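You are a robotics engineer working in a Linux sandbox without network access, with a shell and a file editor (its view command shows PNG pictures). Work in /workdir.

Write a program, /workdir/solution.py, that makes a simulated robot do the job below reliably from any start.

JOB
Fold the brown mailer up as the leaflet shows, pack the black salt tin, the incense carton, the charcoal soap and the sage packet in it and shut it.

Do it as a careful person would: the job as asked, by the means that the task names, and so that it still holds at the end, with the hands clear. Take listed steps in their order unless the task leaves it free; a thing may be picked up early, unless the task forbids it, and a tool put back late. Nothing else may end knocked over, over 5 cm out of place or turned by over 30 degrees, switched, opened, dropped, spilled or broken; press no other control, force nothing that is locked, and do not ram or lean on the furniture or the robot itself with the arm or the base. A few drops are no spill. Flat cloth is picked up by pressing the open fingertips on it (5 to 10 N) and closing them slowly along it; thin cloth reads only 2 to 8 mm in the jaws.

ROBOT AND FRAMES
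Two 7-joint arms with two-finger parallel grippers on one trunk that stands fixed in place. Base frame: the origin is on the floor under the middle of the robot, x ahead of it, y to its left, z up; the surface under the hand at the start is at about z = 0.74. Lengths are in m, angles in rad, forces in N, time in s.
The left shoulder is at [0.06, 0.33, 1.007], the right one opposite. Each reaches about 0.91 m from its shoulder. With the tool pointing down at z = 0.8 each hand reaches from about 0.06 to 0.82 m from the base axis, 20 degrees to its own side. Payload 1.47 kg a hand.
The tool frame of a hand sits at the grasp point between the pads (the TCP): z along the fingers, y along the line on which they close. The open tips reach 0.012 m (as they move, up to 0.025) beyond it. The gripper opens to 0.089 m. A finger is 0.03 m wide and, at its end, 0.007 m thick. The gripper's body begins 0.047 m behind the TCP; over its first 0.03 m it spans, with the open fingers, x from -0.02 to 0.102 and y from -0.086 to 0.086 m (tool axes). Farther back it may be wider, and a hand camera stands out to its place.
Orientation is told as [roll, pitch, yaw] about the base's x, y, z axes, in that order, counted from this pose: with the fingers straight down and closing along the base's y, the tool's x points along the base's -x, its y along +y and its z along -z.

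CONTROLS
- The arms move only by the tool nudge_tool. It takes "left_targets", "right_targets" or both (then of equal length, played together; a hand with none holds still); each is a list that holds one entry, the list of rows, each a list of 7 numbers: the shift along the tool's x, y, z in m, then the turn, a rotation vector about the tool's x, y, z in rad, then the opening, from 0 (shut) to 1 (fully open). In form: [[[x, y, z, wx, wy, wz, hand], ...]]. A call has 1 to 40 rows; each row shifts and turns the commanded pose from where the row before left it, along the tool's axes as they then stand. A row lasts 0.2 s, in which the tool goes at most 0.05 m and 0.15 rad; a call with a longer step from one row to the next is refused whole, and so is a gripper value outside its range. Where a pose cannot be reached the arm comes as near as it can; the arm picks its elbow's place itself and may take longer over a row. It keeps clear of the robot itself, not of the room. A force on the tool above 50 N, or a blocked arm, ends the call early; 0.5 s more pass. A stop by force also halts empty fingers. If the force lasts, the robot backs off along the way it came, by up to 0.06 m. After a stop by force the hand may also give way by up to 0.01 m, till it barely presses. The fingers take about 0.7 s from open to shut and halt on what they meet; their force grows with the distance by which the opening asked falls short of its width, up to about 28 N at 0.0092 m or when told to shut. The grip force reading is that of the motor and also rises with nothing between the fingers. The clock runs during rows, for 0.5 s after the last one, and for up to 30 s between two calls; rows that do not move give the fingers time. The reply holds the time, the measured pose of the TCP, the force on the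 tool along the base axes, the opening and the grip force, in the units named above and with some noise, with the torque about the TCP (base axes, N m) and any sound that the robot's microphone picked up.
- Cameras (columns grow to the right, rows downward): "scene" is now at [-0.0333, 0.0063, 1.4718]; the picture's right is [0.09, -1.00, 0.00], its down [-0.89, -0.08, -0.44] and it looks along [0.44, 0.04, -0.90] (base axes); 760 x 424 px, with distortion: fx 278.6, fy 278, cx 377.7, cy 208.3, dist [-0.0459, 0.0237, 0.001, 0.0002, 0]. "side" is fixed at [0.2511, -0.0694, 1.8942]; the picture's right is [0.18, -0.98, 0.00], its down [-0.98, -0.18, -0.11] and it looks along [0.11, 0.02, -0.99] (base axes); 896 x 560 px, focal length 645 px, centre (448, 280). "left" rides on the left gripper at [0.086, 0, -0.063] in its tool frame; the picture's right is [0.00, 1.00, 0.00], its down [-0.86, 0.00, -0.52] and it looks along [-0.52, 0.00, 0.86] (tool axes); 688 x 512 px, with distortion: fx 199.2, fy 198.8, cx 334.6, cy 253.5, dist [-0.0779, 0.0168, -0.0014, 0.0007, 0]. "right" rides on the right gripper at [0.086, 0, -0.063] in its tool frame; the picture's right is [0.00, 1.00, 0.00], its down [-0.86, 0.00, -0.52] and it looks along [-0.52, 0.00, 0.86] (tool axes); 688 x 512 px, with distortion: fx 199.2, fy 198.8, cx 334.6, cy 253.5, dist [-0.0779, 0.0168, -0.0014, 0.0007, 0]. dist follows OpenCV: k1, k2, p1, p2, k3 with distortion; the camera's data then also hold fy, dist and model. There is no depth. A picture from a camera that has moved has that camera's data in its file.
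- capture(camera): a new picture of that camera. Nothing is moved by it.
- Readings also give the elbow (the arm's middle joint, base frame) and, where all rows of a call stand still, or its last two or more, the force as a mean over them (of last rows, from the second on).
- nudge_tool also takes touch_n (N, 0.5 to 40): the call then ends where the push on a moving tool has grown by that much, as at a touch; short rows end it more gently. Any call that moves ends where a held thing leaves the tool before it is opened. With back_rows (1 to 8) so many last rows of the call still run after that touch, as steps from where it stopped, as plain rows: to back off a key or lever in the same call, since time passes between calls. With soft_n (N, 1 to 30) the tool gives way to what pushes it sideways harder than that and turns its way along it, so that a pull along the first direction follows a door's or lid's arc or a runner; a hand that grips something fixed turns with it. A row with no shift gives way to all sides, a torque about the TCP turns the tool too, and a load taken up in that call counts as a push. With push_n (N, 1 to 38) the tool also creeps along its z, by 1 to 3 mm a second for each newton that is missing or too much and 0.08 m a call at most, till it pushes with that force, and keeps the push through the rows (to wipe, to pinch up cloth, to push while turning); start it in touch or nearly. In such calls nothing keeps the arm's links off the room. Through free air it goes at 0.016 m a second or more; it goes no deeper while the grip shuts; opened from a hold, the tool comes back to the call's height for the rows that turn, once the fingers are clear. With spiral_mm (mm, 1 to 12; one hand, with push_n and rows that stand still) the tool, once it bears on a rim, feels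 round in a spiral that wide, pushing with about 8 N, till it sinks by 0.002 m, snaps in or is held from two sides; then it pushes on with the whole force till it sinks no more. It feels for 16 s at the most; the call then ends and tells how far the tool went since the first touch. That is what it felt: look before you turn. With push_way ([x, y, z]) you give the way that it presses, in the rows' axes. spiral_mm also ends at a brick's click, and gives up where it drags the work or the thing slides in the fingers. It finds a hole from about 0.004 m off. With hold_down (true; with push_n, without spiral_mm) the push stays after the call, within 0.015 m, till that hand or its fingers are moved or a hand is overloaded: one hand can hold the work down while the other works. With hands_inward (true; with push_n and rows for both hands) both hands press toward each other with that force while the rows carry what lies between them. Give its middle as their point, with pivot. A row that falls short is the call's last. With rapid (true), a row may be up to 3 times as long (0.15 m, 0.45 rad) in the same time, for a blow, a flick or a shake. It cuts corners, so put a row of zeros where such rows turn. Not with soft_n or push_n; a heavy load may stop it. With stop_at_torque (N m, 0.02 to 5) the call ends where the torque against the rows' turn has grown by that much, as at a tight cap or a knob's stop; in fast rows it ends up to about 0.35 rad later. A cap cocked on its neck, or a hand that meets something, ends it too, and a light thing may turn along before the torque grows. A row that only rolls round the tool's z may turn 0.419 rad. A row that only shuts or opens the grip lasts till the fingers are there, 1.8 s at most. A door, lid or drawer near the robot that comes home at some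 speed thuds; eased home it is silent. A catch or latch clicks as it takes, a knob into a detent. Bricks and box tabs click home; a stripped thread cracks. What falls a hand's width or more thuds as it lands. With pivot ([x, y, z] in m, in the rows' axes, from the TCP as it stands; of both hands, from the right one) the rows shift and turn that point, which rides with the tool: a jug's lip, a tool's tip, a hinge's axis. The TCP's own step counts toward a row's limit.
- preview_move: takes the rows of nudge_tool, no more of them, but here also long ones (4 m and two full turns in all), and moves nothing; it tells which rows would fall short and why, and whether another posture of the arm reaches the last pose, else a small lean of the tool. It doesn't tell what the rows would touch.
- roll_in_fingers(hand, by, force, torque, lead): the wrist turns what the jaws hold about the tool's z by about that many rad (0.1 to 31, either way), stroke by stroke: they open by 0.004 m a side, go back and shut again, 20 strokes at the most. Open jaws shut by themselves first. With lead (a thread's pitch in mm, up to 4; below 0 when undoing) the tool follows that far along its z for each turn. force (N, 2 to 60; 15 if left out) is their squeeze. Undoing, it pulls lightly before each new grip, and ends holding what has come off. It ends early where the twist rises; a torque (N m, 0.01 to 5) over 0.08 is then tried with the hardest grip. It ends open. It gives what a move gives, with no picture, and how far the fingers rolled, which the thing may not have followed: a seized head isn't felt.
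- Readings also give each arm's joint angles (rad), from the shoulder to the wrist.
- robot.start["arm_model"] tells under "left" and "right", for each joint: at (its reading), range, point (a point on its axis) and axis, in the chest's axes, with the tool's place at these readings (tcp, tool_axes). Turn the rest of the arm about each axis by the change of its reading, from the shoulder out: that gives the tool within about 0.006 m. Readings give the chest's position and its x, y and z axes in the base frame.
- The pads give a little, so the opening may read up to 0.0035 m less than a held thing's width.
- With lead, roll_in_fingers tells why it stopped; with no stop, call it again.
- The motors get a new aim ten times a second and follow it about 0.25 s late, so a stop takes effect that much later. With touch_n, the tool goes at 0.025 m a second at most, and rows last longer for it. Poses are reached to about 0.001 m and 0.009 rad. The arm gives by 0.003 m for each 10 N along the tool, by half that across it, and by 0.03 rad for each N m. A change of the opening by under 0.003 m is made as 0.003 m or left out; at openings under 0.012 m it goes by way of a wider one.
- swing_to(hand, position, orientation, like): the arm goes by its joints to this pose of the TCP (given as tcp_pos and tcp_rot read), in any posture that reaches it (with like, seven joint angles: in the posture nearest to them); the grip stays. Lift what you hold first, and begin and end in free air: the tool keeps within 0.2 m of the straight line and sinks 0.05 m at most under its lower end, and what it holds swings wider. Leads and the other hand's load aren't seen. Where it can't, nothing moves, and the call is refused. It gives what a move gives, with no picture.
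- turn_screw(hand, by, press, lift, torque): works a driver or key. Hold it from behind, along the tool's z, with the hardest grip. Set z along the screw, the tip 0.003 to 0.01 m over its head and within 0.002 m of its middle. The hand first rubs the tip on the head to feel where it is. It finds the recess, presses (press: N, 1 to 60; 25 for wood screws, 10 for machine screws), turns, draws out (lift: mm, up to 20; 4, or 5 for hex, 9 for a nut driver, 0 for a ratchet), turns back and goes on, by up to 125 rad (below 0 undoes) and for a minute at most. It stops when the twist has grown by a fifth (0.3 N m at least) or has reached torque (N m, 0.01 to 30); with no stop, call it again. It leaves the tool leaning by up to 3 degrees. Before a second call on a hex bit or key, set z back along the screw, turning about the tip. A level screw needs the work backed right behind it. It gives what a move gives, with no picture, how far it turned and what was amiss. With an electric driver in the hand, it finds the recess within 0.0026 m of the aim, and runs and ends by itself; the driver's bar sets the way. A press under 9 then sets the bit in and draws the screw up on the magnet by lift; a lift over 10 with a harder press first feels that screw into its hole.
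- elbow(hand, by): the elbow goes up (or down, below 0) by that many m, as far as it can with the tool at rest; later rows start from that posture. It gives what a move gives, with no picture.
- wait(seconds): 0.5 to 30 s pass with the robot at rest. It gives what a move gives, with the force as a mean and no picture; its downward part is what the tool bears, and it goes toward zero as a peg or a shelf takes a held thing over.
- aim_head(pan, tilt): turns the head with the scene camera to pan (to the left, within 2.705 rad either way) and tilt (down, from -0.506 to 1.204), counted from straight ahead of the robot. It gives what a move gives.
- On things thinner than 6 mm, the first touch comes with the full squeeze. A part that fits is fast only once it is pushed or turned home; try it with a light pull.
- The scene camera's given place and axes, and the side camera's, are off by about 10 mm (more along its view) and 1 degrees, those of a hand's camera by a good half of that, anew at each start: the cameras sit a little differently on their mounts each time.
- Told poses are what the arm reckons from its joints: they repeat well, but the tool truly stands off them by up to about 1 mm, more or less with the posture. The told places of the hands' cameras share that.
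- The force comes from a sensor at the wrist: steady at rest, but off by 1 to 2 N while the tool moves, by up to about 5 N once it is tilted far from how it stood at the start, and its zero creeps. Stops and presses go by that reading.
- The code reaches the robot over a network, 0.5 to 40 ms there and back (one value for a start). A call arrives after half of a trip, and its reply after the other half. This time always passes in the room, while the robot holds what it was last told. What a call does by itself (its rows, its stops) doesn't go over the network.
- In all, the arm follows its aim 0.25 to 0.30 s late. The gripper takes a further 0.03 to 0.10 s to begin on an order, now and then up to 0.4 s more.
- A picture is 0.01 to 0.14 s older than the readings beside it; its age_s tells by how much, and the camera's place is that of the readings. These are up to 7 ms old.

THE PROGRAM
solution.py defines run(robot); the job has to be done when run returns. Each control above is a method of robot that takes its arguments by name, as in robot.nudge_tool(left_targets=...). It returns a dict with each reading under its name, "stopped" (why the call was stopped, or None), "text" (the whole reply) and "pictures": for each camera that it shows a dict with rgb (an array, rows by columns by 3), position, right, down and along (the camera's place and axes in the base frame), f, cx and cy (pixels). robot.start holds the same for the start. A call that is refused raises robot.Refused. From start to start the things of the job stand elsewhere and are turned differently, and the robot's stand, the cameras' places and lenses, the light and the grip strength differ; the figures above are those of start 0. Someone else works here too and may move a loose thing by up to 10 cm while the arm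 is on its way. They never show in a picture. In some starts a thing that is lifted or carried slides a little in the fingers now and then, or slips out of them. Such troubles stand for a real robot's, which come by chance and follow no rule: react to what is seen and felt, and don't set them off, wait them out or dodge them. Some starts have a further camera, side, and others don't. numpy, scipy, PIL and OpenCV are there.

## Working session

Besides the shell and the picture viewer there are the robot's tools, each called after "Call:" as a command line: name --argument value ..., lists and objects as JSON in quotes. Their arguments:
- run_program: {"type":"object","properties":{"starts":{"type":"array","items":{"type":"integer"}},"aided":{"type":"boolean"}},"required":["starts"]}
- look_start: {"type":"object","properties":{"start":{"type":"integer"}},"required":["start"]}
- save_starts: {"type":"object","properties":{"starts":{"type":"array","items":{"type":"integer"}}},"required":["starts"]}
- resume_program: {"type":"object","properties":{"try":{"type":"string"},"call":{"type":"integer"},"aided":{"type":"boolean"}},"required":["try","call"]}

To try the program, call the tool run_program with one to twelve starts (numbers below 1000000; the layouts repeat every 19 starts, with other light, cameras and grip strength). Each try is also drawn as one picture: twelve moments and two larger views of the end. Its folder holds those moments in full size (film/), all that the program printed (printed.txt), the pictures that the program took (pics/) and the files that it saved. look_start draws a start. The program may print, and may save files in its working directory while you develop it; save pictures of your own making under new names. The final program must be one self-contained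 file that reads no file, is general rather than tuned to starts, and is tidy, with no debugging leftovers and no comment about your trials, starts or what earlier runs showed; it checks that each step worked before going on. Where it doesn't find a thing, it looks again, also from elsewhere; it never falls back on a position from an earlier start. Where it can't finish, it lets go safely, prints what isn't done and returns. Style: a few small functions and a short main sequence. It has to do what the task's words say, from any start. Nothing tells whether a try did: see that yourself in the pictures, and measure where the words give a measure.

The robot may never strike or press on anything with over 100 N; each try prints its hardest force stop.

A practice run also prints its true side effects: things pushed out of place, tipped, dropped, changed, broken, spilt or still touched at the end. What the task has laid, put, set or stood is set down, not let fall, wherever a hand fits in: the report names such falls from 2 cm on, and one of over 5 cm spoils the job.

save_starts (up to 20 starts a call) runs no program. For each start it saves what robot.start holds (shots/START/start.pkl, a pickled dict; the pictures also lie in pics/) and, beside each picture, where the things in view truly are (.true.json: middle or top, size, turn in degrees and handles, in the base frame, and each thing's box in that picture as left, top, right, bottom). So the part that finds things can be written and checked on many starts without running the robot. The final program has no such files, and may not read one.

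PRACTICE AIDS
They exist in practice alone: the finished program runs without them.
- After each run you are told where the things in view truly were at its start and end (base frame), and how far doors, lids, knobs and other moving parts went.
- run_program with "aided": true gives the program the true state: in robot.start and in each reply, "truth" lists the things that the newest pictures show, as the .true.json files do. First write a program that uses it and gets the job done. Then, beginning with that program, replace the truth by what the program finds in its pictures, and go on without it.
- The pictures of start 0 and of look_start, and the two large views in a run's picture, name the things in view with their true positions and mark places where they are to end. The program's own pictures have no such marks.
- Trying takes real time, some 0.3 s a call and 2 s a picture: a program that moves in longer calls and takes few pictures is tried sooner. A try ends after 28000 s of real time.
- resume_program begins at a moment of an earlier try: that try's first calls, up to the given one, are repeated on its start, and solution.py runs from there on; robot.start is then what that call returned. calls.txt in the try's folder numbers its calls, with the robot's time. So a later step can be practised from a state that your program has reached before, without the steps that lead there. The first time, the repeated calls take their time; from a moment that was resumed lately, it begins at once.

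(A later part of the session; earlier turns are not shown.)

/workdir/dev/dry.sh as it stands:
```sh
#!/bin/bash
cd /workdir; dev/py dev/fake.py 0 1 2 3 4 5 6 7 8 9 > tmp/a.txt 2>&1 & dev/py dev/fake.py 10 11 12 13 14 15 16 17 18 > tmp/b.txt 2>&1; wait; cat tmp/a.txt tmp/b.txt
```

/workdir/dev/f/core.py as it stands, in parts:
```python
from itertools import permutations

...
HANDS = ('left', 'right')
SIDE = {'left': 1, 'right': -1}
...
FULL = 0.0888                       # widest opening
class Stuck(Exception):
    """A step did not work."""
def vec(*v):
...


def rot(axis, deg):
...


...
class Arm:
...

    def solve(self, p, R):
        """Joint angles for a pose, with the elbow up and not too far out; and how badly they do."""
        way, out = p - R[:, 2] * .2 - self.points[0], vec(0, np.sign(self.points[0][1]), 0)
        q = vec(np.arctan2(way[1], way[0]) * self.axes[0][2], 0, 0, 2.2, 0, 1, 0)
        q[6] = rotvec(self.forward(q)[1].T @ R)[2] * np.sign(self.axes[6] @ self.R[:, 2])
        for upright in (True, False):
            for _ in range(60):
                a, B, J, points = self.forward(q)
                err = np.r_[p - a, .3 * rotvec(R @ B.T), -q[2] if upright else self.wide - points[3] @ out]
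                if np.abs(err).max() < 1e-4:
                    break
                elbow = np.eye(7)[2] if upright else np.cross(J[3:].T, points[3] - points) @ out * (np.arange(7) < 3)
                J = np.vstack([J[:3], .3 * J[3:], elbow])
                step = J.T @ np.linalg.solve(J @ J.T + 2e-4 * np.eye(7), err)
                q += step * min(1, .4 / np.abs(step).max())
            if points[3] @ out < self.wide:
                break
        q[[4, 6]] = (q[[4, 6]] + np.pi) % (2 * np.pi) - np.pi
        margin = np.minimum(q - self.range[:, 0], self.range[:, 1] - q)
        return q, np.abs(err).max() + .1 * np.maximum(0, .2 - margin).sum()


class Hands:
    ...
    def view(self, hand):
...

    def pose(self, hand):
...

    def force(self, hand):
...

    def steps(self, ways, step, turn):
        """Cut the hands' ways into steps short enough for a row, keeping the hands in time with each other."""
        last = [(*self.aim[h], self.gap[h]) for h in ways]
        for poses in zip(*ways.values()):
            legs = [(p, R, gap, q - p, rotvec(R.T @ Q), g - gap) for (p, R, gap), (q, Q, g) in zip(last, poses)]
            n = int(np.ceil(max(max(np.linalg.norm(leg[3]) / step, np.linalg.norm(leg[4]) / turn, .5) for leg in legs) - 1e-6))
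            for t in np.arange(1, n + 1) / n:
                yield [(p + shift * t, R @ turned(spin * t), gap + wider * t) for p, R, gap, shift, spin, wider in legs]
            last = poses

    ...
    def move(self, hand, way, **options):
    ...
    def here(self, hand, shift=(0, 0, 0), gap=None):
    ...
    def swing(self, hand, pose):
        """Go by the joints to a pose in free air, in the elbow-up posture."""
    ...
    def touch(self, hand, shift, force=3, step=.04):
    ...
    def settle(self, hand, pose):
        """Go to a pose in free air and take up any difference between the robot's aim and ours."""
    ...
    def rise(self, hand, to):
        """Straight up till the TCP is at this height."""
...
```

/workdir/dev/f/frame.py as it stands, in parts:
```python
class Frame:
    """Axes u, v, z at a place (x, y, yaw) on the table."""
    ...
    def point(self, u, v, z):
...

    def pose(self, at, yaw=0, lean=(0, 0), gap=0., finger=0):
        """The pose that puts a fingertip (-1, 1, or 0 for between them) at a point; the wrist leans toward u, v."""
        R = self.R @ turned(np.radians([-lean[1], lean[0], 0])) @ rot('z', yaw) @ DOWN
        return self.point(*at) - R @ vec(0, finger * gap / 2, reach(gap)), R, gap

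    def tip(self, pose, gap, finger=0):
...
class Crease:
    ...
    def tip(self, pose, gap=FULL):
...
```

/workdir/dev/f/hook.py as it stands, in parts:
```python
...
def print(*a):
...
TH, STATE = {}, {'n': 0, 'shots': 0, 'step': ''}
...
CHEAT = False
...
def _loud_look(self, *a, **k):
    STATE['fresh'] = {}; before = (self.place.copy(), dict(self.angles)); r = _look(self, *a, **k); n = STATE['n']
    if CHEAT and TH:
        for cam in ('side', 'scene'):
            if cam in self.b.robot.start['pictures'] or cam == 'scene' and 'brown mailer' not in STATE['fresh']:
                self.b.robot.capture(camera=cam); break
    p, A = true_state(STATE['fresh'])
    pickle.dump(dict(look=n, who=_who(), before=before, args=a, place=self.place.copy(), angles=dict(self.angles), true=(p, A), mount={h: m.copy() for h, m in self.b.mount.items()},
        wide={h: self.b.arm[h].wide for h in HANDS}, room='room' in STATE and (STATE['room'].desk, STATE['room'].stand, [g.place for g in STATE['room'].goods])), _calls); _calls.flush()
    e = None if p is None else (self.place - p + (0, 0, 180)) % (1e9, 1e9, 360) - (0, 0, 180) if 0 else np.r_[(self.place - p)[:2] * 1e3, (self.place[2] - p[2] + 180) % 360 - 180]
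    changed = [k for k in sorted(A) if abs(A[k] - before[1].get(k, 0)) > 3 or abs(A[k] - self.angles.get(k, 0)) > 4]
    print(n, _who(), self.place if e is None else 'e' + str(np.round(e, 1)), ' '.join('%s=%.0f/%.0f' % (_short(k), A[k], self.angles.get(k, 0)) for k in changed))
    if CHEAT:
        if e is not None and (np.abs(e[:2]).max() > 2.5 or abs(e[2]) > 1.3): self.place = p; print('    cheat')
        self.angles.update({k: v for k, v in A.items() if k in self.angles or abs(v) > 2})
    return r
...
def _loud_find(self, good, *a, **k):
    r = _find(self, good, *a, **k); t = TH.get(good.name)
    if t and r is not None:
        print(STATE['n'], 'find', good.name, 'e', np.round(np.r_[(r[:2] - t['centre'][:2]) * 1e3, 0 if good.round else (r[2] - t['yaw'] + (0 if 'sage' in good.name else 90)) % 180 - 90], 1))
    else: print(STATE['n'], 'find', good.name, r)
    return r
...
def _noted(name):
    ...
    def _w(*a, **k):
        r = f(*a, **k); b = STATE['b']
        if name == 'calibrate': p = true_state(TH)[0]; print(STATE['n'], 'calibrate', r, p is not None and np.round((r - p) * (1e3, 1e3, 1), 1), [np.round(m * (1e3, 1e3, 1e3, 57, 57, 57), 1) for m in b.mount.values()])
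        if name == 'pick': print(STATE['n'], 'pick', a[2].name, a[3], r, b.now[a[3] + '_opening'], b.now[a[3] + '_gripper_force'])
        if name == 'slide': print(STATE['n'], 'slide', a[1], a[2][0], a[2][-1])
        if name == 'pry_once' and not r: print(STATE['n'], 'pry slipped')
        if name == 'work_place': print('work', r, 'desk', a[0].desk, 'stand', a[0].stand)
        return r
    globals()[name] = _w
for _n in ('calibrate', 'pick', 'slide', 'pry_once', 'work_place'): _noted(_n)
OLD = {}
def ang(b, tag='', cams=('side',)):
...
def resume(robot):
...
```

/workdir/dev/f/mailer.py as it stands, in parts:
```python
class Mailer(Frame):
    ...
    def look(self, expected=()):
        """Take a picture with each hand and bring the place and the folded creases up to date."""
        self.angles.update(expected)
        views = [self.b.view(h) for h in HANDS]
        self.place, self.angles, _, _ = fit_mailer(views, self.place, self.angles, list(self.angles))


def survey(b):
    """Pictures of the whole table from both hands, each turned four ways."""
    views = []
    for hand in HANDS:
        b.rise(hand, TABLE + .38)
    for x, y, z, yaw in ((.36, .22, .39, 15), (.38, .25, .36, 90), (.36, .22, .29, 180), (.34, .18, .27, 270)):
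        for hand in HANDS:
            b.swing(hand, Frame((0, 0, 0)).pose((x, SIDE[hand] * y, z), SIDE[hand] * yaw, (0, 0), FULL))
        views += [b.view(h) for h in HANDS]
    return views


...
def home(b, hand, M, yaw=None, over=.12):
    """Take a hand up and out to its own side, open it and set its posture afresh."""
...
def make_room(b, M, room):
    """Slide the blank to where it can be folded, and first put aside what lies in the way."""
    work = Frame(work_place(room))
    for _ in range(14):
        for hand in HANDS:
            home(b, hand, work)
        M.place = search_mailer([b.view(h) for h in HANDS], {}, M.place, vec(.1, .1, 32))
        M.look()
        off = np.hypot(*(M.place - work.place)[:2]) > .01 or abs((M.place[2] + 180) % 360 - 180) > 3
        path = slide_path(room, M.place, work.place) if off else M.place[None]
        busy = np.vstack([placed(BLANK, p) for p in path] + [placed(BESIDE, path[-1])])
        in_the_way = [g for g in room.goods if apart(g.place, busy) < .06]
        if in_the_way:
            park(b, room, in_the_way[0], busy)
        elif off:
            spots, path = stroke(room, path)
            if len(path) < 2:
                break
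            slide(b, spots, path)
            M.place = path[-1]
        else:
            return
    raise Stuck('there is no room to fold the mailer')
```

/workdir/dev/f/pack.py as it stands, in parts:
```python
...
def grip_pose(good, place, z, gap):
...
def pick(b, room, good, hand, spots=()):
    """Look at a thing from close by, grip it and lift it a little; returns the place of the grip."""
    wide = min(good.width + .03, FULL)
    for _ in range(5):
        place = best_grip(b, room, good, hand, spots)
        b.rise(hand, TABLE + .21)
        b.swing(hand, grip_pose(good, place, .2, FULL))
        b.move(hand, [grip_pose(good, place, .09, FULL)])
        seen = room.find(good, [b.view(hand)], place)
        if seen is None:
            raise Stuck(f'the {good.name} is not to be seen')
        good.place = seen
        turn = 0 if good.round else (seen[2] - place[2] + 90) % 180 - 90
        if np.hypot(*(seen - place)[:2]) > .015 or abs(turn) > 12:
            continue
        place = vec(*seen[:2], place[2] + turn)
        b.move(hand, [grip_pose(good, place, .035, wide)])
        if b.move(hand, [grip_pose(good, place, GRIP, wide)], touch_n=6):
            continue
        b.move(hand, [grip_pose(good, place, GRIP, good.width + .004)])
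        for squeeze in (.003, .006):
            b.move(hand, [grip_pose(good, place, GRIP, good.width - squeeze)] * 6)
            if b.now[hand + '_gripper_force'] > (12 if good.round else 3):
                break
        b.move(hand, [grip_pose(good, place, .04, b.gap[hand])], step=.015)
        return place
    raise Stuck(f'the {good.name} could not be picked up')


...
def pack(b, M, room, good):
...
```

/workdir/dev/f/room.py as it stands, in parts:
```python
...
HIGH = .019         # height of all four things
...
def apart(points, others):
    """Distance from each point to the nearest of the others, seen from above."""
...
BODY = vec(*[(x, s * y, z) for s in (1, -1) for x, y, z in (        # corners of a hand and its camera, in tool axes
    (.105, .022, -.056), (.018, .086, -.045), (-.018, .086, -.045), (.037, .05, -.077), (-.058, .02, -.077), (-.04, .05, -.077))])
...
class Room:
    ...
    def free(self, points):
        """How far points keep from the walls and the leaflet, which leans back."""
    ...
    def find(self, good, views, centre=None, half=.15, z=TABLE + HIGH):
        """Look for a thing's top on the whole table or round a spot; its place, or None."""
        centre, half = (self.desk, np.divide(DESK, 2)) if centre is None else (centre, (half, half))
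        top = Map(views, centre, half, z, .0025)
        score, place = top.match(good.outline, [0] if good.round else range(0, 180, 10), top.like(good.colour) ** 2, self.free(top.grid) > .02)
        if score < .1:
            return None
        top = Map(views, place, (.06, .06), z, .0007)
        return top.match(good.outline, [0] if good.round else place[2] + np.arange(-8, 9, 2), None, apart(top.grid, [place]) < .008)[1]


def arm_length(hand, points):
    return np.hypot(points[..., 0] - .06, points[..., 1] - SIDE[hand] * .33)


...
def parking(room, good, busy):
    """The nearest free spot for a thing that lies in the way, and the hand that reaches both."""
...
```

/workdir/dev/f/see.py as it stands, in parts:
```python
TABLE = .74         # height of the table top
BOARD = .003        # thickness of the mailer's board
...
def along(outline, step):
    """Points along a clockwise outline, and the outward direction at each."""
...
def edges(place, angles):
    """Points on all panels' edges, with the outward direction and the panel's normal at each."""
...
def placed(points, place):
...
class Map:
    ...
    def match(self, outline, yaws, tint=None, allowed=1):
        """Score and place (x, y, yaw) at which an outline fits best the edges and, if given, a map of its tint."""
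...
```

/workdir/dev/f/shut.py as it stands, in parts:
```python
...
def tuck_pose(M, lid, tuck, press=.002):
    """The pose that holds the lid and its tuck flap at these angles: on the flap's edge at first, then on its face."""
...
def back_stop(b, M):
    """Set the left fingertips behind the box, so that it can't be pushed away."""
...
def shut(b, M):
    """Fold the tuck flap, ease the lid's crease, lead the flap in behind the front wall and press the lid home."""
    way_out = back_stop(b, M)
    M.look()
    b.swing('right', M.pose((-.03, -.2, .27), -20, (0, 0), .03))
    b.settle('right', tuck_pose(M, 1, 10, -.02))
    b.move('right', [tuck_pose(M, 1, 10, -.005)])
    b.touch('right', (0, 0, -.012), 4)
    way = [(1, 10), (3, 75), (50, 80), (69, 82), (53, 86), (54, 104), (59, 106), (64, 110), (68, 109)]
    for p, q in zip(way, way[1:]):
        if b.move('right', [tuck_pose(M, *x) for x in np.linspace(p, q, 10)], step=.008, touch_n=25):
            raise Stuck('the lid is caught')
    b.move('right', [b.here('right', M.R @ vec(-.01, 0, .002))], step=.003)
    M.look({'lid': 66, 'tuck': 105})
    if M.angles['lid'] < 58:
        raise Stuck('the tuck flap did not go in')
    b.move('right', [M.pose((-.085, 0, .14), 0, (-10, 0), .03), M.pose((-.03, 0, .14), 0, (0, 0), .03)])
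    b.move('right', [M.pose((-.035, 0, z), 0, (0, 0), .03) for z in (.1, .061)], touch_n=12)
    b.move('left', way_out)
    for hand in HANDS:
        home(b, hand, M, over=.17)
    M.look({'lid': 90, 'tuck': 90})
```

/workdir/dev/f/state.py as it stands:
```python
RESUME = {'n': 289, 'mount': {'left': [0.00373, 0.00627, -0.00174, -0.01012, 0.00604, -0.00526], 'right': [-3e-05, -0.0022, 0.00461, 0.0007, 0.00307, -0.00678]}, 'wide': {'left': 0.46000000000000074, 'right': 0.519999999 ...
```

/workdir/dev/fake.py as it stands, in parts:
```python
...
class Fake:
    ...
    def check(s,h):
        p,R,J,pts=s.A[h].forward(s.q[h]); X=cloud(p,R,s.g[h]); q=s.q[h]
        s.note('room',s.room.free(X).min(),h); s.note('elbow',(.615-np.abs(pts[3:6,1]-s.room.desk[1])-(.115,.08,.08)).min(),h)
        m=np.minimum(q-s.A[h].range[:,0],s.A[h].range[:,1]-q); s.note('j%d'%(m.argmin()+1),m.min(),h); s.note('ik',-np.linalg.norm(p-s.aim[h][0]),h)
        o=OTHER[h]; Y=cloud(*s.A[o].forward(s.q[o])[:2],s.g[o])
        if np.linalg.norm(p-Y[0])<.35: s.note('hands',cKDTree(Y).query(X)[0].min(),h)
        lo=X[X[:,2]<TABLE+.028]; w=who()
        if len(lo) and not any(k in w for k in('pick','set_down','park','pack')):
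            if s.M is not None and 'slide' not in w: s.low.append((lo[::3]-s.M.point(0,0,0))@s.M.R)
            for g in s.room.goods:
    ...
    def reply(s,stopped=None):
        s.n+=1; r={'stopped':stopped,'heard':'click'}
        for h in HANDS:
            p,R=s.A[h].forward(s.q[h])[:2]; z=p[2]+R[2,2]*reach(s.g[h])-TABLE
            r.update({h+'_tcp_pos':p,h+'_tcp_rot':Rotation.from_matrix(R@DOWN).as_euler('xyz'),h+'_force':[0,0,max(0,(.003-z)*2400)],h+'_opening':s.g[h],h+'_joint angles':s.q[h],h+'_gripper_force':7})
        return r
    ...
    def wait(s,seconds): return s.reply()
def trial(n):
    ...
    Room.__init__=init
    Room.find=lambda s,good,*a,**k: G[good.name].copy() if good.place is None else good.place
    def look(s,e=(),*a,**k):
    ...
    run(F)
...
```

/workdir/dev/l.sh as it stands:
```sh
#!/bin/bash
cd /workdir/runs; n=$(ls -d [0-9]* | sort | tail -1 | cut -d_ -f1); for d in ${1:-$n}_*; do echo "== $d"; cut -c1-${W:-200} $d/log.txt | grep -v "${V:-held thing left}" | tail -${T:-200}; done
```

View /workdir/tmp/v.png

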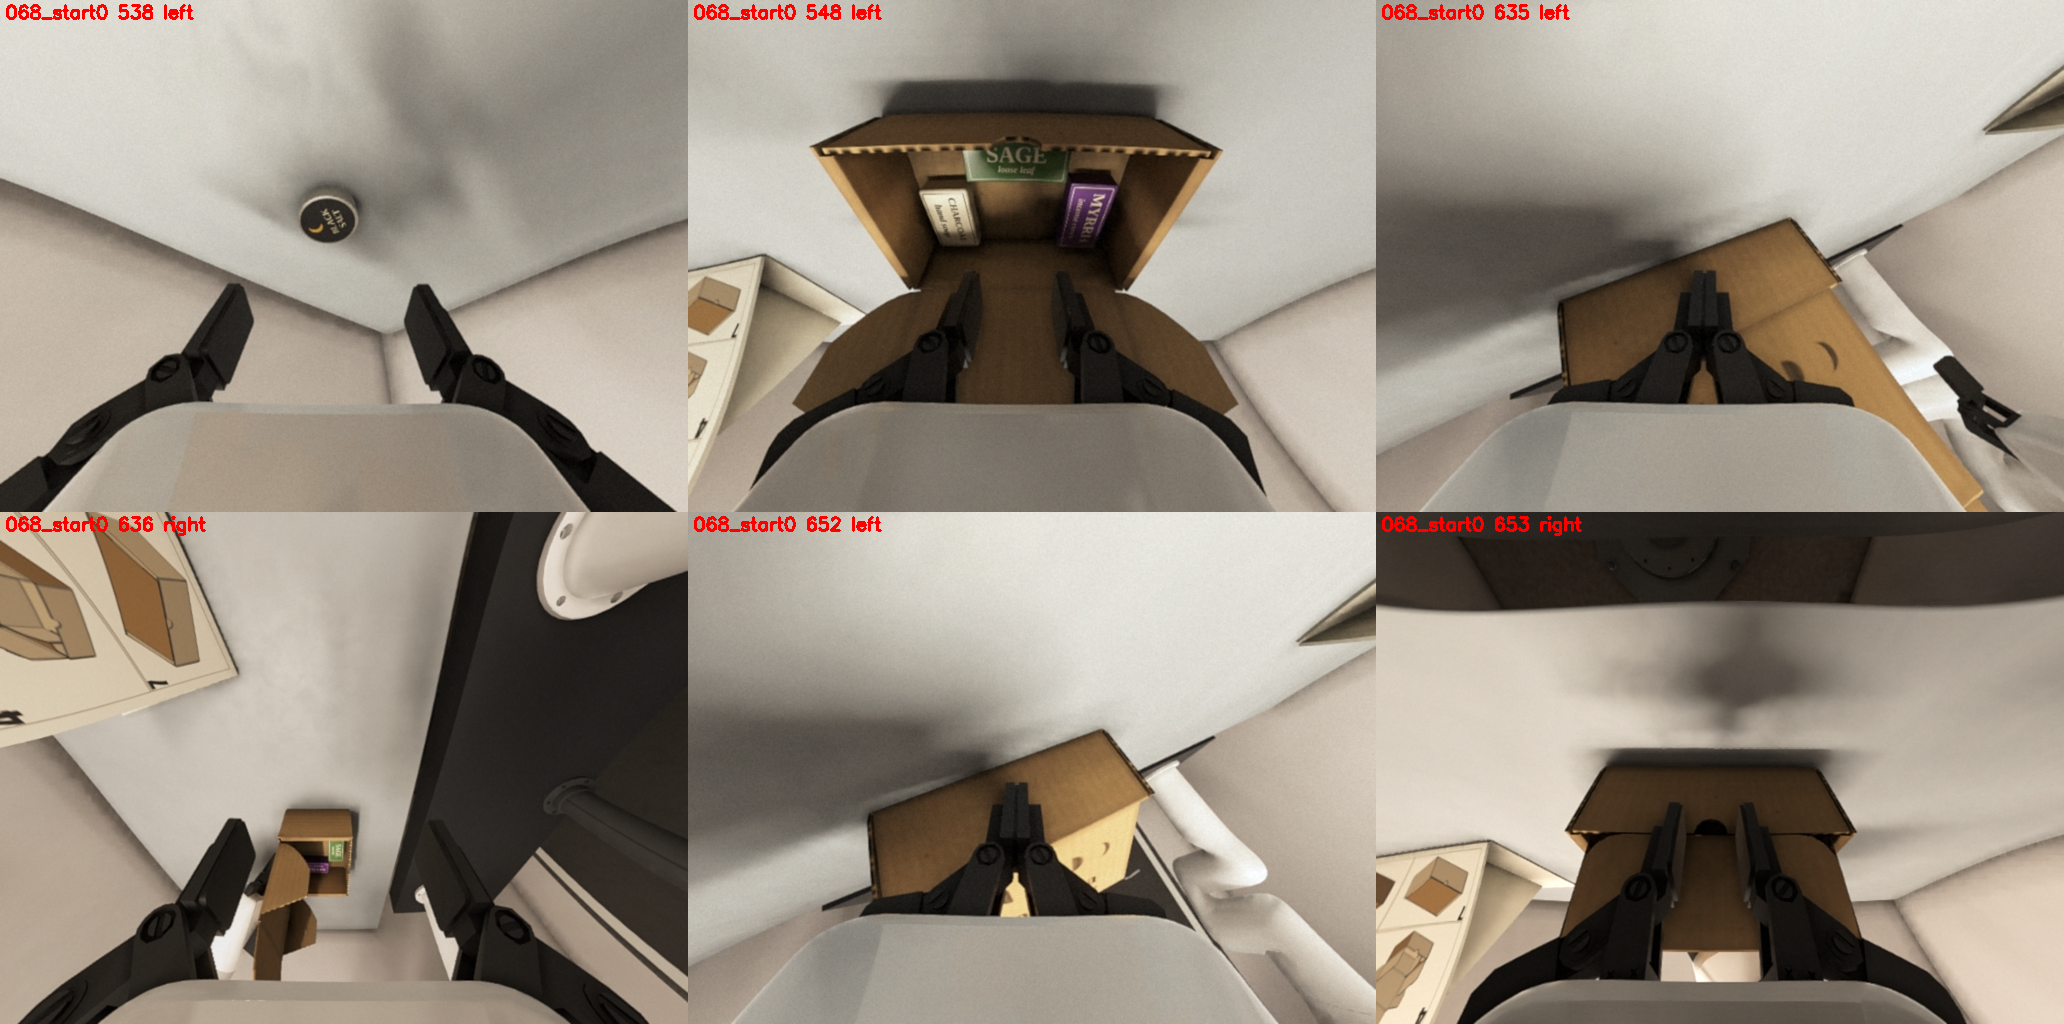

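```bash
cd /workdir; python3 - <<'E'
p='dev/f/pack.py'; s=open(p).read()
s=s.replace("""        b.move(hand, [grip_pose(good, place, .04, b.gap[hand])], step=.015)
        return place
""","""        if b.holds(hand):
            b.move(hand, [grip_pose(good, place, .04, b.gap[hand])], step=.015)
        if b.holds(hand):
            return place
        b.move(hand, [b.here(hand, gap=wide)] * 3)
""")
open(p,'w').write(s)
p='dev/f/core.py'; s=open(p).read()
s=s.replace("""    def steps(self, ways""","""    def holds(self, hand):
        return self.now[hand + '_gripper_force'] > 1.5 and self.now[hand + '_opening'] > self.gap[hand] + .0005

    def steps(self, ways""")
open(p,'w').write(s)
p='dev/f/shut.py'; s=open(p).read()
s=s.replace("way = [(1, 10), (3, 75), (50, 80), (69, 82), (53, 86), (54, 104), (59, 106), (64, 110), (68, 109)]","way = [(1, 10), (3, 75), (50, 78), (70, 73), (83, 60), (50, 84), (52, 104), (59, 106), (64, 110), (68, 109)]")
open(p,'w').write(s)
E
sed -i "s/h+'_opening':s.g\[h\],/h+'_opening':s.g[h]+.001,/" dev/fake.py
dev/py dev/res.py 068_start0 628; cat > dev/f/e.py <<'E'
def run(robot):
    b, M, room = resume(robot)
    way_out = back_stop(b, M)
    M.look()
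    b.swing('right', M.pose((-.03, -.2, .27), -20, (0, 0), .03))
    b.settle('right', tuck_pose(M, 1, 10, -.02))
    b.move('right', [tuck_pose(M, 1, 10, -.005)])
    b.touch('right', (0, 0, -.012), 4)
    way = [(1, 10), (3, 75), (50, 78), (70, 73), (83, 60), (66, 72), (50, 84), (52, 104), (59, 106), (64, 110), (68, 109)]
    for p, q in zip(way, way[1:]):
        if b.move('right', [tuck_pose(M, *x) for x in np.linspace(p, q, 10)], step=.008, touch_n=25):
            raise Stuck('the lid is caught')
        ang(b, '%s %s %s' % (q, b.force('right'), b.force('left')), ('side', 'right', 'left'))
    b.move('right', [b.here('right', M.R @ vec(-.01, 0, .002))], step=.003)
    ang(b, 'free', ('side', 'right', 'left')); b.robot.wait(seconds=5); ang(b, 'free', ('side', 'right', 'left'))
    if OLD['lid'] < 60: return
    b.move('right', [M.pose((-.085, 0, .14), 0, (-10, 0), .03), M.pose((-.03, 0, .14), 0, (0, 0), .03)])
    ang(b, 'over', ('side', 'right', 'left'))
    b.move('right', [M.pose((-.035, 0, z), 0, (0, 0), .03) for z in (.1, .061)], touch_n=12)
    ang(b, 'pressed %s' % b.force('right'), ('side', 'right', 'left'))
    b.move('left', way_out)
    for hand in HANDS:
        home(b, hand, M, over=.17)
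    M.look({'lid': 90, 'tuck': 90})
    ang(b, 'end', ('side', 'right', 'left')); b.robot.wait(seconds=20); ang(b, 'end', ('side', 'right', 'left'))
E
dev/mkf.sh hook.py cheat.py state.py e.py; sed -n '626,632p' runs/068_start0/calls.txt; head -3 runs/068_start0/calls.txt
```

```text
628 fold_wing [0.37, 0.11, -1.0] {'front': 90, 'left front ear': 90, 'right front ear': 90, 'tuck': 9, 'back': 89, 'lid': 0, 'left back ear': 90, 'right back ear': 90, 'left wall': 90, 'left rim': 95, 'left lining': 85, 'right wall': 90, 'right rim': 93, 'right lining': 86, 'left wing': 86, 'right wing': 85}
ok
626 955.1 s nudge_tool
627 957.1 s swing_to
628 957.1 s capture
629 957.1 s capture
630 957.5 s capture
631 960.2 s swing_to
632 961.4 s nudge_tool
1 1.2 s nudge_tool
2 2.6 s nudge_tool
3 4.1 s swing_to
```

Call:
resume_program --try "068_start0" --call 630 --aided true

```text
start 0: the program ran to its end; ended at 1047 s after 85 calls; force stops 5, the hardest at 75 N; side effects: none; picture: runs/069_start0/film.png
truly, at the start (base frame, m): brown mailer middle [0.389, -0.002, 0.741], turned -90.0 degrees; black salt tin middle [0.355, 0.302, 0.749], turned -117.0 degrees; brown mailer inside top [0.393, -0.002, 0.743], turned -90.0 degrees; incense carton middle [0.323, 0.426, 0.749], turned -26.0 degrees; charcoal soap middle [0.357, -0.302, 0.749], turned -95.0 degrees; sage packet middle [0.313, -0.397, 0.749], turned 138.0 degrees; leaflet middle [0.595, -0.393, 0.873], turned -77.0 degrees; brown mailer right lid wing middle [0.563, -0.107, 0.741], turned to 0.0 degrees (shut 90.0, open 0.0); brown mailer right back ear middle [0.475, -0.117, 0.741], turned to 0.0 degrees (shut 90.0, open 0.0); brown mailer right inner wall middle [0.389, -0.196,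 0.741], turned to 0.0 degrees (shut 90.0, open 0.0); brown mailer right wall top middle [0.389, -0.162, 0.741], turned to 0.0 degrees (shut 90.0, open 0.0); brown mailer left inner wall middle [0.389, 0.192, 0.741], turned to 0.0 degrees (shut 90.0, open 0.0); brown mailer left wall top middle [0.389, 0.158, 0.741], turned to 0.0 degrees (shut 90.0, open 0.0); brown mailer left outer wall middle [0.389, 0.123, 0.741], turned to -0.0 degrees (shut 90.0, open 0.0); brown mailer right outer wall middle [0.389, -0.127, 0.741], turned to -0.0 degrees (shut 90.0, open 0.0); brown mailer left back ear middle [0.475, 0.113, 0.741], turned to 0.0 degrees (shut 90.0, open 0.0)
truly, at the end (base frame, m): brown mailer middle [0.424, -0.035, 0.742], turned -142.0 degrees; black salt tin middle [0.409, -0.075, 0.753], turned 159.0 degrees; brown mailer inside top [0.426, -0.039, 0.743], turned -142.0 degrees; incense carton middle [0.504, 0.396, 0.749], turned -109.0 degrees; charcoal soap middle [0.326, -0.098, 0.749], turned -52.0 degrees; sage packet middle [0.372, -0.026, 0.753], turned 36.0 degrees; brown mailer right lid wing middle [0.348, -0.109, 0.84], turned to -11.5 degrees (shut 90.0, open 0.0); brown mailer right wall top middle [0.352, -0.09, 0.804], turned to 94.9 degrees (shut 90.0, open 0.0); brown mailer left lid wing middle [0.514, 0.018, 0.84], turned to -11.8 degrees (shut 90.0, open 0.0); brown mailer right outer wall middle [0.349, -0.092, 0.773], turned to 89.6 degrees (shut 90.0, open 0.0); brown mailer right inner wall middle [0.355, -0.088, 0.773], turned to 85.2 degrees (shut 90.0, open 0.0); brown mailer left wall top middle [0.495, 0.02, 0.804], turned to 94.4 degrees (shut 90.0, open 0.0); brown mailer tuck flap middle [0.386, 0.013, 0.876], turned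 to 17.3 degrees (shut 90.0, open 0.0); brown mailer left outer wall middle [0.498, 0.022, 0.773], turned to 89.6 degrees (shut 90.0, open 0.0); brown mailer lid middle [0.43, -0.044, 0.836], turned to 54.2 degrees (shut 90.0, open 0.0); brown mailer front wall middle [0.389, 0.009, 0.773], turned to 90.6 degrees (shut 90.0, open 0.0)
truly, parts that move: brown mailer right lid wing turns from 90 (shut) to 0 (open) degrees: 0 at the start, -24.8 to 0 on the way, -11.5 at the end; brown mailer right back ear turns from 90 (shut) to 0 (open) degrees: 0 at the start, 0 to 90.1 on the way, 89.5 at the end; brown mailer right inner wall turns from 90 (shut) to 0 (open) degrees: 0 at the start, 0 to 107.8 on the way, 85.2 at the end; brown mailer right wall top turns from 90 (shut) to 0 (open) degrees: 0 at the start, -0.3 to 99.7 on the way, 94.9 at the end; brown mailer left inner wall turns from 90 (shut) to 0 (open) degrees: 0 at the start, 0 to 108.2 on the way, 84.9 at the end; brown mailer left wall top turns from 90 (shut) to 0 (open) degrees: 0 at the start, -0.2 to 98.2 on the way, 94.4 at the end; brown mailer left outer wall turns from 90 (shut) to 0 (open) degrees: -0 at the start, -0 to 91.6 on the way, 89.6 at the end; brown mailer right outer wall turns from 90 (shut) to 0 (open) degrees: -0 at the start, -0 to 91.1 on the way, 89.6 at the end
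```

```bash
cd /workdir; dev/l.sh
```

```text
== 069_start0
635  e[-31.5  99.4  36.3] lr=91/95 lg=-1/106 lid=34/2 rg=-1/85
    cheat
645 (3, 75) [-0.3  0.6 -1.4] [ 1.  -0.3  0.5] [  0.412  -0.004 -40.   ] back=90.6 front=90.6 lbe=89.5 lfe=89.5 ll=88.3 lr=91.1 lw=89.6 lg=-1.1 lid=34.0 rg=-1.2 tuck=21.1
649 (50, 78) [0.3 0.6 0.7] [1.  0.  0.4] [  0.411  -0.018 -49.   ] back=94.0 lg=-13.4 lid=64.0 rr=94.9 tuck=26.0
653 (70, 73) [0.4 0.5 0.7] [ 1.  -0.2  0.7] [  0.411  -0.022 -52.   ] back=94.6 ll=85.5 lr=93.8 lg=-21.9 lid=81.8 rfe=89.5
657 (83, 60) [-2.2  1.3  3.9] [ 1.1 -0.2  0.7]  back=98.2 ll=84.9 lr=94.4 lg=-25.0 lid=87.0 tuck=35.7
661 (66, 72) [-0.2  0.9  0.2] [ 0.9 -0.2  0.5] [  0.415  -0.026 -52.   ] back=90.6 lg=-18.3 lid=77.0 tuck=27.8
665 (50, 84) [ 0.2  0.6 -1. ] [0.8 0.  0.4] [  0.417  -0.027 -52.   ] lg=-12.2 lid=67.1 tuck=25.1
669 (52, 104) [-0.6  1.1 -0.3] [ 1.  -0.2  0.6] [  0.418  -0.029 -52.   ] lg=-15.1 lid=72.3
673 (59, 106) [-0.6  1.3  0.5] [1.1 0.1 0.5]  lg=-18.9 lid=78.0
677 (64, 110) [-1.2  0.4  0.3] [ 1.1 -0.2  0.6] [  0.421  -0.031 -52.   ] lg=-22.0 lid=82.6
681 (68, 109) [0.  0.8 0.2] [ 1.  -0.1  0.7]  lg=-24.2 lid=86.0
685 free  lg=-22.9 lid=83.6
689 free  
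693 over  lg=-10.5 lid=53.9 rg=-10.1 tuck=21.7
697 pressed [-1.   0.7  2. ] [  0.424  -0.035 -53.   ] lg=-25.3 lid=87.8 tuck=15.6
705  e[-11.3   6.3   8.4] lr=94/91 lg=-12/-1 rfe=90/154 rw=90/100 rg=-12/-16 tuck=17/99
    cheat
709 end  lg=-11.8 rbe=89.5 rl=85.2 rw=89.6 rg=-11.5 tuck=17.3
713 end  
```

View /workdir/runs/069_start0/film.png

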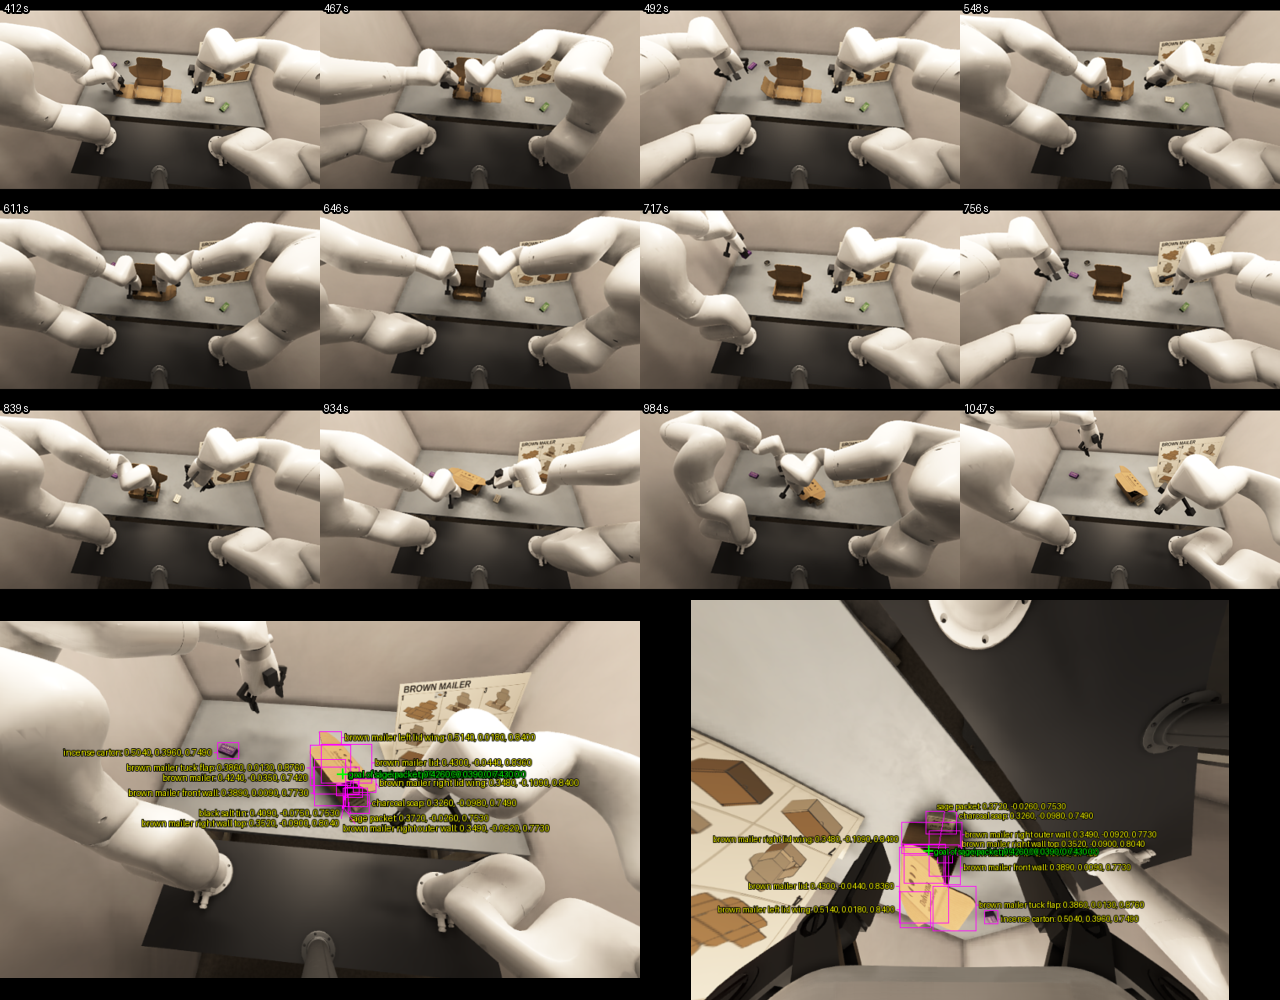

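```bash
cd /workdir; paste <(cut -d' ' -f1,2,4 runs/068_start0/calls.txt) <(cut -d' ' -f2 runs/069_start0/calls.txt) | awk '{d=$4-$2; if (d-p>0.25||p-d>0.25) print $0, d; p=d}' | head -30; head -30 runs/069_start0/printed.txt
```

```text
469 723.5 swing_to	720.1 -3.4
474 728.4 nudge_tool	724.3 -4.1
475 730.2 nudge_tool	725.4 -4.8
476 731.5 nudge_tool	727.0 -4.5
479 736.4 nudge_tool	736.9 0.5
483 738.6 nudge_tool	738.4 -0.2
484 739.9 swing_to	741.9 2
495 758.7 nudge_tool	758.9 0.2
504 775.5 nudge_tool	775.2 -0.3
517 791.6 nudge_tool	791.8 0.2
526 805.3 nudge_tool	806.2 0.9
527 806.5 nudge_tool	808.0 1.5
540 822.0 nudge_tool	822.6 0.6
541 823.5 nudge_tool	824.9 1.4
553 839.4 nudge_tool	841.0 1.6
565 853.2 nudge_tool	853.9 0.7
567 855.5 nudge_tool	855.5 0
568 856.9 nudge_tool	857.2 0.3
577 869.5 nudge_tool	870.6 1.1
579 880.7 nudge_tool	875.8 -4.9
583 889.7 nudge_tool	878.1 -11.6
589 894.1 swing_to	883.4 -10.7
599 911.1 nudge_tool	901.4 -9.7
602 914.0 nudge_tool	904.7 -9.3
605 918.8 nudge_tool	909.0 -9.8
610 922.2 nudge_tool	913.3 -8.9
621 945.3 nudge_tool	935.8 -9.5
624 948.0 nudge_tool	939.3 -8.7
627 957.1 swing_to	947.6 -9.5
632 961.4 nudge_tool	952.7 -8.7
```

```bash
cd /workdir
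cat > dev/f/pack.py <<'E'


GRIP = .011         # height of the fingertips over the foot of a thing that they hold
CARRY = .043        # and over the table while they carry it


class Slipped(Exception):
    """The thing has left the fingers."""


def grip_pose(good, place, z, gap):
    return Frame(place).pose((-good.ahead, 0, z), 0, (good.lean, 0), gap)


def best_grip(b, M, room, good, hand, spots=()):
    """The thing's place with the yaw at which the hand is freest, there and at any further spots."""
    others = [placed(along(g.outline, .01)[0], g.place) for g in room.goods if g is not good and g.place is not None] or [(0, 0)]
    mailer = cKDTree(edges(M.place, M.angles)[0])

    def fault(yaw):
        total = .005 * abs((SIDE[hand] * yaw + 140) % 360 - 180) / 180
        for spot in (good.place, *spots):
            p, R, gap = grip_pose(good, (*spot[:2], yaw), GRIP, min(good.width + .03, FULL))
            tips = p + vec(*[(x, y, .02) for x in (-.015, 0, .015) for y in (-gap / 2 - .006, gap / 2 + .006)]) @ R.T
            body = np.vstack([tips, p + BODY @ R.T])
            lacks = .025 - room.free(body).min(), .03 - mailer.query(body)[0].min(), .015 - apart(tips, np.vstack(others)).min()
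            total += np.maximum(0, lacks).sum() + b.arm[hand].solve(p, R)[1]
        return total

    return vec(*good.place[:2], min(good.place[2] + np.arange(0, 360, 20 if good.round else 180), key=fault))


def hover(b, M, room, good, hand, spots):
    """Bring the open hand right over a thing, wherever it lies now; returns the place of the grip."""
    for _ in range(6):
        place = best_grip(b, M, room, good, hand, spots)
        b.rise(hand, TABLE + .21)
        b.swing(hand, grip_pose(good, place, .2, FULL))
        views = [b.view(hand)]
        b.move(hand, [grip_pose(good, place, .09, FULL)], touch_n=10)
        good.place = room.find(good, [b.view(hand)], place) or room.find(good, views, place) or room.seek(good, survey(b, .05))
        turn = 0 if good.round else (good.place[2] - place[2] + 90) % 180 - 90
        if np.hypot(*np.subtract(good.place, place)[:2]) < .015 and abs(turn) < 12:
            return vec(*good.place[:2], place[2] + turn)
    raise Stuck(f'the {good.name} is out of reach')


def pick(b, M, room, good, hand, spots=()):
    """Grip a thing gently; returns the place of the grip."""
    wide = min(good.width + .03, FULL)
    for _ in range(5):
        place = hover(b, M, room, good, hand, spots)
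        b.move(hand, [grip_pose(good, place, .04, wide)])
        if b.move(hand, [grip_pose(good, place, GRIP, wide)], touch_n=6):
            continue
        b.move(hand, [b.here(hand, gap=good.width + .004)])
        for squeeze in (.003, .006):
            b.move(hand, [b.here(hand, gap=good.width - squeeze)] * 6)
            if b.now[hand + '_gripper_force'] > (12 if good.round else 3):
                break
        if b.holds(hand) and abs(b.now[hand + '_opening'] - good.width) < .003:
            return place
        b.move(hand, [b.here(hand, gap=wide)] * 3)
    raise Stuck(f'the {good.name} could not be picked up')


def carry(b, good, hand, way, **options):
    """Move with a thing in the fingers, and keep track of where it is."""
    b.move(hand, way, **{'step': .02, **options})
    p, R = b.pose(hand)
    good.place = (*(p - R[:, 0] * good.ahead)[:2], np.degrees(np.arctan2(-R[0, 1], R[1, 1])))
    if not b.holds(hand):
        raise Slipped


def set_down(b, good, hand, place, floor=0.):
    """Lower a held thing till it stands, let go and rise."""
    carry(b, good, hand, [grip_pose(good, place, floor + CARRY, b.gap[hand])], touch_n=8)
    carry(b, good, hand, [grip_pose(good, place, floor + GRIP - .001, b.gap[hand])], step=.002, touch_n=4)
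    b.move(hand, [b.here(hand, gap=good.width + .005)] * 4)
    b.move(hand, [grip_pose(good, place, z, good.width + .005) for z in (.035, .09)], step=.01)


def park(b, M, room, good, busy):
    """Put a thing that lies in the way aside."""
    hand, spot = parking(room, good, busy)
    place = pick(b, M, room, good, hand, [spot])
    with suppress(Slipped):
        carry(b, good, hand, [grip_pose(good, p, CARRY, b.gap[hand]) for p in (place, (*spot, place[2]))])
        set_down(b, good, hand, (*spot, place[2]))
        return
    hover(b, M, room, good, hand, ())


def bring(b, M, good, hand, place):
    """Carry a thing low over the table to the side of the box, turn it square and lift it over the wall."""
    s, gap = SIDE[hand], b.gap[hand]
    gate = M.pose((-.04, s * .22, CARRY + .005), s * 30, (good.lean, 0), gap)
    swept = np.degrees(b.arm[hand].bearing(gate[0]) - b.arm[hand].bearing(b.aim[hand][0]))
    carry(b, good, hand, [grip_pose(good, place, CARRY, gap), (gate[0], rot('z', swept) @ b.aim[hand][1], gap)])
    b.swing(hand, gate)
    carry(b, good, hand, [b.here(hand)])
    carry(b, good, hand, [M.pose((-.03, s * .16, .09), s * 15, (good.lean, 0), gap), M.pose((-.025, s * .08, .09), 0, (good.lean, 0), gap),
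                          grip_pose(good, M.spot(good.spot), .09, gap)])


def spread(b, hand, M):
    """Push the carton and the soap apart by opening the fingers between them, to make room for the tin."""
    def at(z, gap):
        return M.pose((.016, 0, z), 0, (-14, 0), gap)

    b.move(hand, [at(.05, 0)] * 4)
    if not b.move(hand, [at(.013, 0)], touch_n=6):
        b.move(hand, [at(.013, g) for g in (*np.arange(.004, .063, .004), .062, .062, .062, .055)])
    b.move(hand, [at(.09, b.gap[hand])], step=.01)


def look_inside(b, M, room, good, hand):
    """Where a thing lies on the box's floor (u, v), or None."""
    b.move(hand, [b.here(hand, (0, 0, .13 - M.tip(b.aim[hand], b.gap[hand])[2])), M.pose((-.005, 0, .13), 0, (-14, 0), FULL)])
    seen = room.find(good, M.look(), M.place, .09, TABLE + BOARD + HIGH)
    spot = seen and (np.subtract(seen, M.place) @ M.R)[:2]
    return spot if seen and (np.abs(spot) < (.045, .075)).all() else None


def pack(b, M, room, good):
    """Put a thing on its spot in the box."""
    for _ in range(5):
        hand = 'left' if good.place[1] > M.place[1] else 'right'
        place = pick(b, M, room, good, hand)
        with suppress(Slipped):
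            bring(b, M, good, hand, place)
            M.look()
            set_down(b, good, hand, M.spot(good.spot), BOARD)
            if 'soap' in good.name:
                spread(b, hand, M)
        inside = apart([good.place], [M.place]) < .13 and look_inside(b, M, room, good, hand) is not None
        home(b, hand, M, SIDE[hand] * 40)
        if inside:
            good.place = None
            return
    raise Stuck(f'the {good.name} could not be packed')
E
python3 - <<'E'
p='dev/f/core.py'; s=open(p).read()
s=s.replace("from itertools import permutations","from contextlib import suppress\nfrom itertools import permutations")
s=s.replace("""    def solve(self, p, R):""","""    def bearing(self, point):
        return np.arctan2(*(point - self.points[0])[1::-1])

    def solve(self, p, R):""")
s=s.replace("""        way, out = p - R[:, 2] * .2 - self.points[0], vec(0, np.sign(self.points[0][1]), 0)
        q = vec(np.arctan2(way[1], way[0]) * self.axes[0][2], 0, 0, 2.2, 0, 1, 0)
""","""        out = vec(0, np.sign(self.points[0][1]), 0)
        q = vec(self.bearing(p - R[:, 2] * .2) * self.axes[0][2], 0, 0, 2.2, 0, 1, 0)
""")
open(p,'w').write(s)
p='dev/f/frame.py'; s=open(p).read()
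s=s.replace("""    def pose(self, at,""","""    def spot(self, at):
        return vec(*self.point(*at, 0)[:2], self.place[2])

    def pose(self, at,""")
open(p,'w').write(s)
p='dev/f/room.py'; s=open(p).read()
s=s.replace("""        return top.match(good.outline, [0] if good.round else place[2] + np.arange(-8, 9, 2), None, apart(top.grid, [place]) < .008)[1]
""","""        return tuple(top.match(good.outline, [0] if good.round else place[2] + np.arange(-8, 9, 2), None, apart(top.grid, [place]) < .008)[1])

    def seek(self, good, views):
        place = self.find(good, views)
        if place is None:
            raise Stuck(f'the {good.name} is not to be seen')
        return place
""")
open(p,'w').write(s)
p='dev/f/mailer.py'; s=open(p).read()
s=s.replace("list(self.angles))\n","list(self.angles))\n        return views\n")
s=s.replace("def survey(b):","def survey(b, higher=0.):").replace("(x, SIDE[hand] * y, z), SIDE","(x, SIDE[hand] * y, z + higher), SIDE")
s=s.replace("park(b, room, in_the_way[0], busy)","park(b, M, room, in_the_way[0], busy)")
open(p,'w').write(s)
p='dev/f/hook.py'; s=open(p).read()
s=s.replace("""np.r_[(r[:2] - t['centre'][:2]) * 1e3""","""np.r_[(np.array(r[:2]) - t['centre'][:2]) * 1e3""")
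s=s.replace("""'pick', a[2].name, a[3], r, b.now[a[3] + '_opening'], b.now[a[3] + '_gripper_force'])""","""'pick', a[3].name, a[4], r, b.now[a[4] + '_opening'], b.now[a[4] + '_gripper_force'])""")
s=s.replace("""    if CHEAT:
        if e is not None""","""    for g in STATE['room'].goods if 'room' in STATE else []:
        t = STATE['fresh'].get(g.name)
        if t and g.place is not None and t['centre'][2] > .78: print('    held', g.name, np.round((np.array(t['centre']) - (*g.place[:2], .8285)) * 1e3, 1), t.get('tilt'))
    if CHEAT:
        if e is not None""")
s=s.replace("for _n in ('calibrate',","for _n in ('look_inside', 'calibrate',").replace("""        if name == 'slide':""","""        if name == 'look_inside': print(STATE['n'], 'inside', a[3].name, r)
        if name == 'slide':""")
open(p,'w').write(s)
p='dev/fake.py'; s=open(p).read()
s=s.replace("Room.find=lambda s,good,*a,**k: G[good.name].copy() if good.place is None else good.place","Room.find=lambda s,good,*a,**k: tuple(G[good.name] if good.place is None else good.place)")
s=s.replace("('pick','set_down','park','pack')","('pick','set_down','park','pack','carry','hover')")
open(p,'w').write(s)
E
cat shots/0/pics/*side.true.json 2>/dev/null | head -c 900; ls shots/0 shots/0/pics; dev/dry.sh
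```

```text
{"time_s": 0.0, "things": [{"name": "brown mailer", "centre": [0.389, -0.002, 0.741], "size": [0.186, 0.113, 0.003], "yaw": -90.0, "tilt": 0, "foot_top_z": [0.74, 0.743], "box": [372, 223, 486, 304]}, {"name": "black salt tin", "centre": [0.355, 0.302, 0.749], "size": [0.049, 0.049, 0.019], "yaw": -117.0, "tilt": 0, "foot_top_z": [0.74, 0.759], "box": [244, 241, 273, 264]}, {"name": "brown mailer inside", "top": [0.393, -0.002, 0.743], "size": [0.142, 0.086], "yaw": -90.0}, {"name": "incense carton", "centre": [0.323, 0.426, 0.749], "size": [0.066, 0.036, 0.019], "yaw": -26.0, "tilt": 0, "foot_top_z": [0.74, 0.759], "box": [166, 239, 208, 278]}, {"name": "charcoal soap", "centre": [0.357, -0.302, 0.749], "size": [0.06, 0.038, 0.019], "yaw": -95.0, "tilt": 0, "foot_top_z": [0.74, 0.759], "box": [574, 295, 613, 324]}, {"name": "sage packet", "centre": [0.313, -0.397, 0.749], "size": [0.072shots/0:
pics
start.pkl

shots/0/pics:
000_left.json
000_left.png
000_left.true.json
000_right.json
000_right.png
000_right.true.json
000_scene.json
000_scene.png
000_scene.true.json
000_side.json
000_side.png
000_side.true.json
Traceback (most recent call last):
  File "/workdir/dev/fake.py", line 91, in <module>
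    for n in map(int,sys.argv[1:]): F=trial(n)
                                      ~~~~~^^^
  File "/workdir/dev/fake.py", line 86, in trial
    run(F)
    ~~~^^^
  File "sol", line 1083, in run
  File "sol", line 626, in make_room
  File "sol", line 721, in park
  File "sol", line 544, in parking
  File "sol", line 488, in arm_length
TypeError: tuple indices must be integers or slices, not tuple
Traceback (most recent call last):
  File "/workdir/dev/fake.py", line 91, in <module>
    for n in map(int,sys.argv[1:]): F=trial(n)
                                      ~~~~~^^^
  File "/workdir/dev/fake.py", line 86, in trial
    run(F)
    ~~~^^^
  File "sol", line 1083, in run
  File "sol", line 626, in make_room
  File "sol", line 721, in park
  File "sol", line 544, in parking
  File "sol", line 488, in arm_length
TypeError: tuple indices must be integers or slices, not tuple
```

```bash
cd /workdir; python3 - <<'E'
p='dev/f/room.py'; s=open(p).read()
s=s.replace("    return np.hypot(points[..., 0] - .06, points[..., 1] - SIDE[hand] * .33)","    return apart(points, [(.06, SIDE[hand] * .33)])")
open(p,'w').write(s)
E
dev/dry.sh
```

```text
Traceback (most recent call last):
  File "/workdir/dev/fake.py", line 91, in <module>
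    for n in map(int,sys.argv[1:]): F=trial(n)
                                      ~~~~~^^^
  File "/workdir/dev/fake.py", line 86, in trial
    run(F)
    ~~~^^^
  File "sol", line 1083, in run
  File "sol", line 626, in make_room
  File "sol", line 722, in park
  File "sol", line 699, in pick
Stuck: the black salt tin could not be picked up
Traceback (most recent call last):
  File "/workdir/dev/fake.py", line 91, in <module>
    for n in map(int,sys.argv[1:]): F=trial(n)
                                      ~~~~~^^^
  File "/workdir/dev/fake.py", line 86, in trial
    run(F)
    ~~~^^^
  File "sol", line 1083, in run
  File "sol", line 626, in make_room
  File "sol", line 722, in park
  File "sol", line 699, in pick
Stuck: the black salt tin could not be picked up
```

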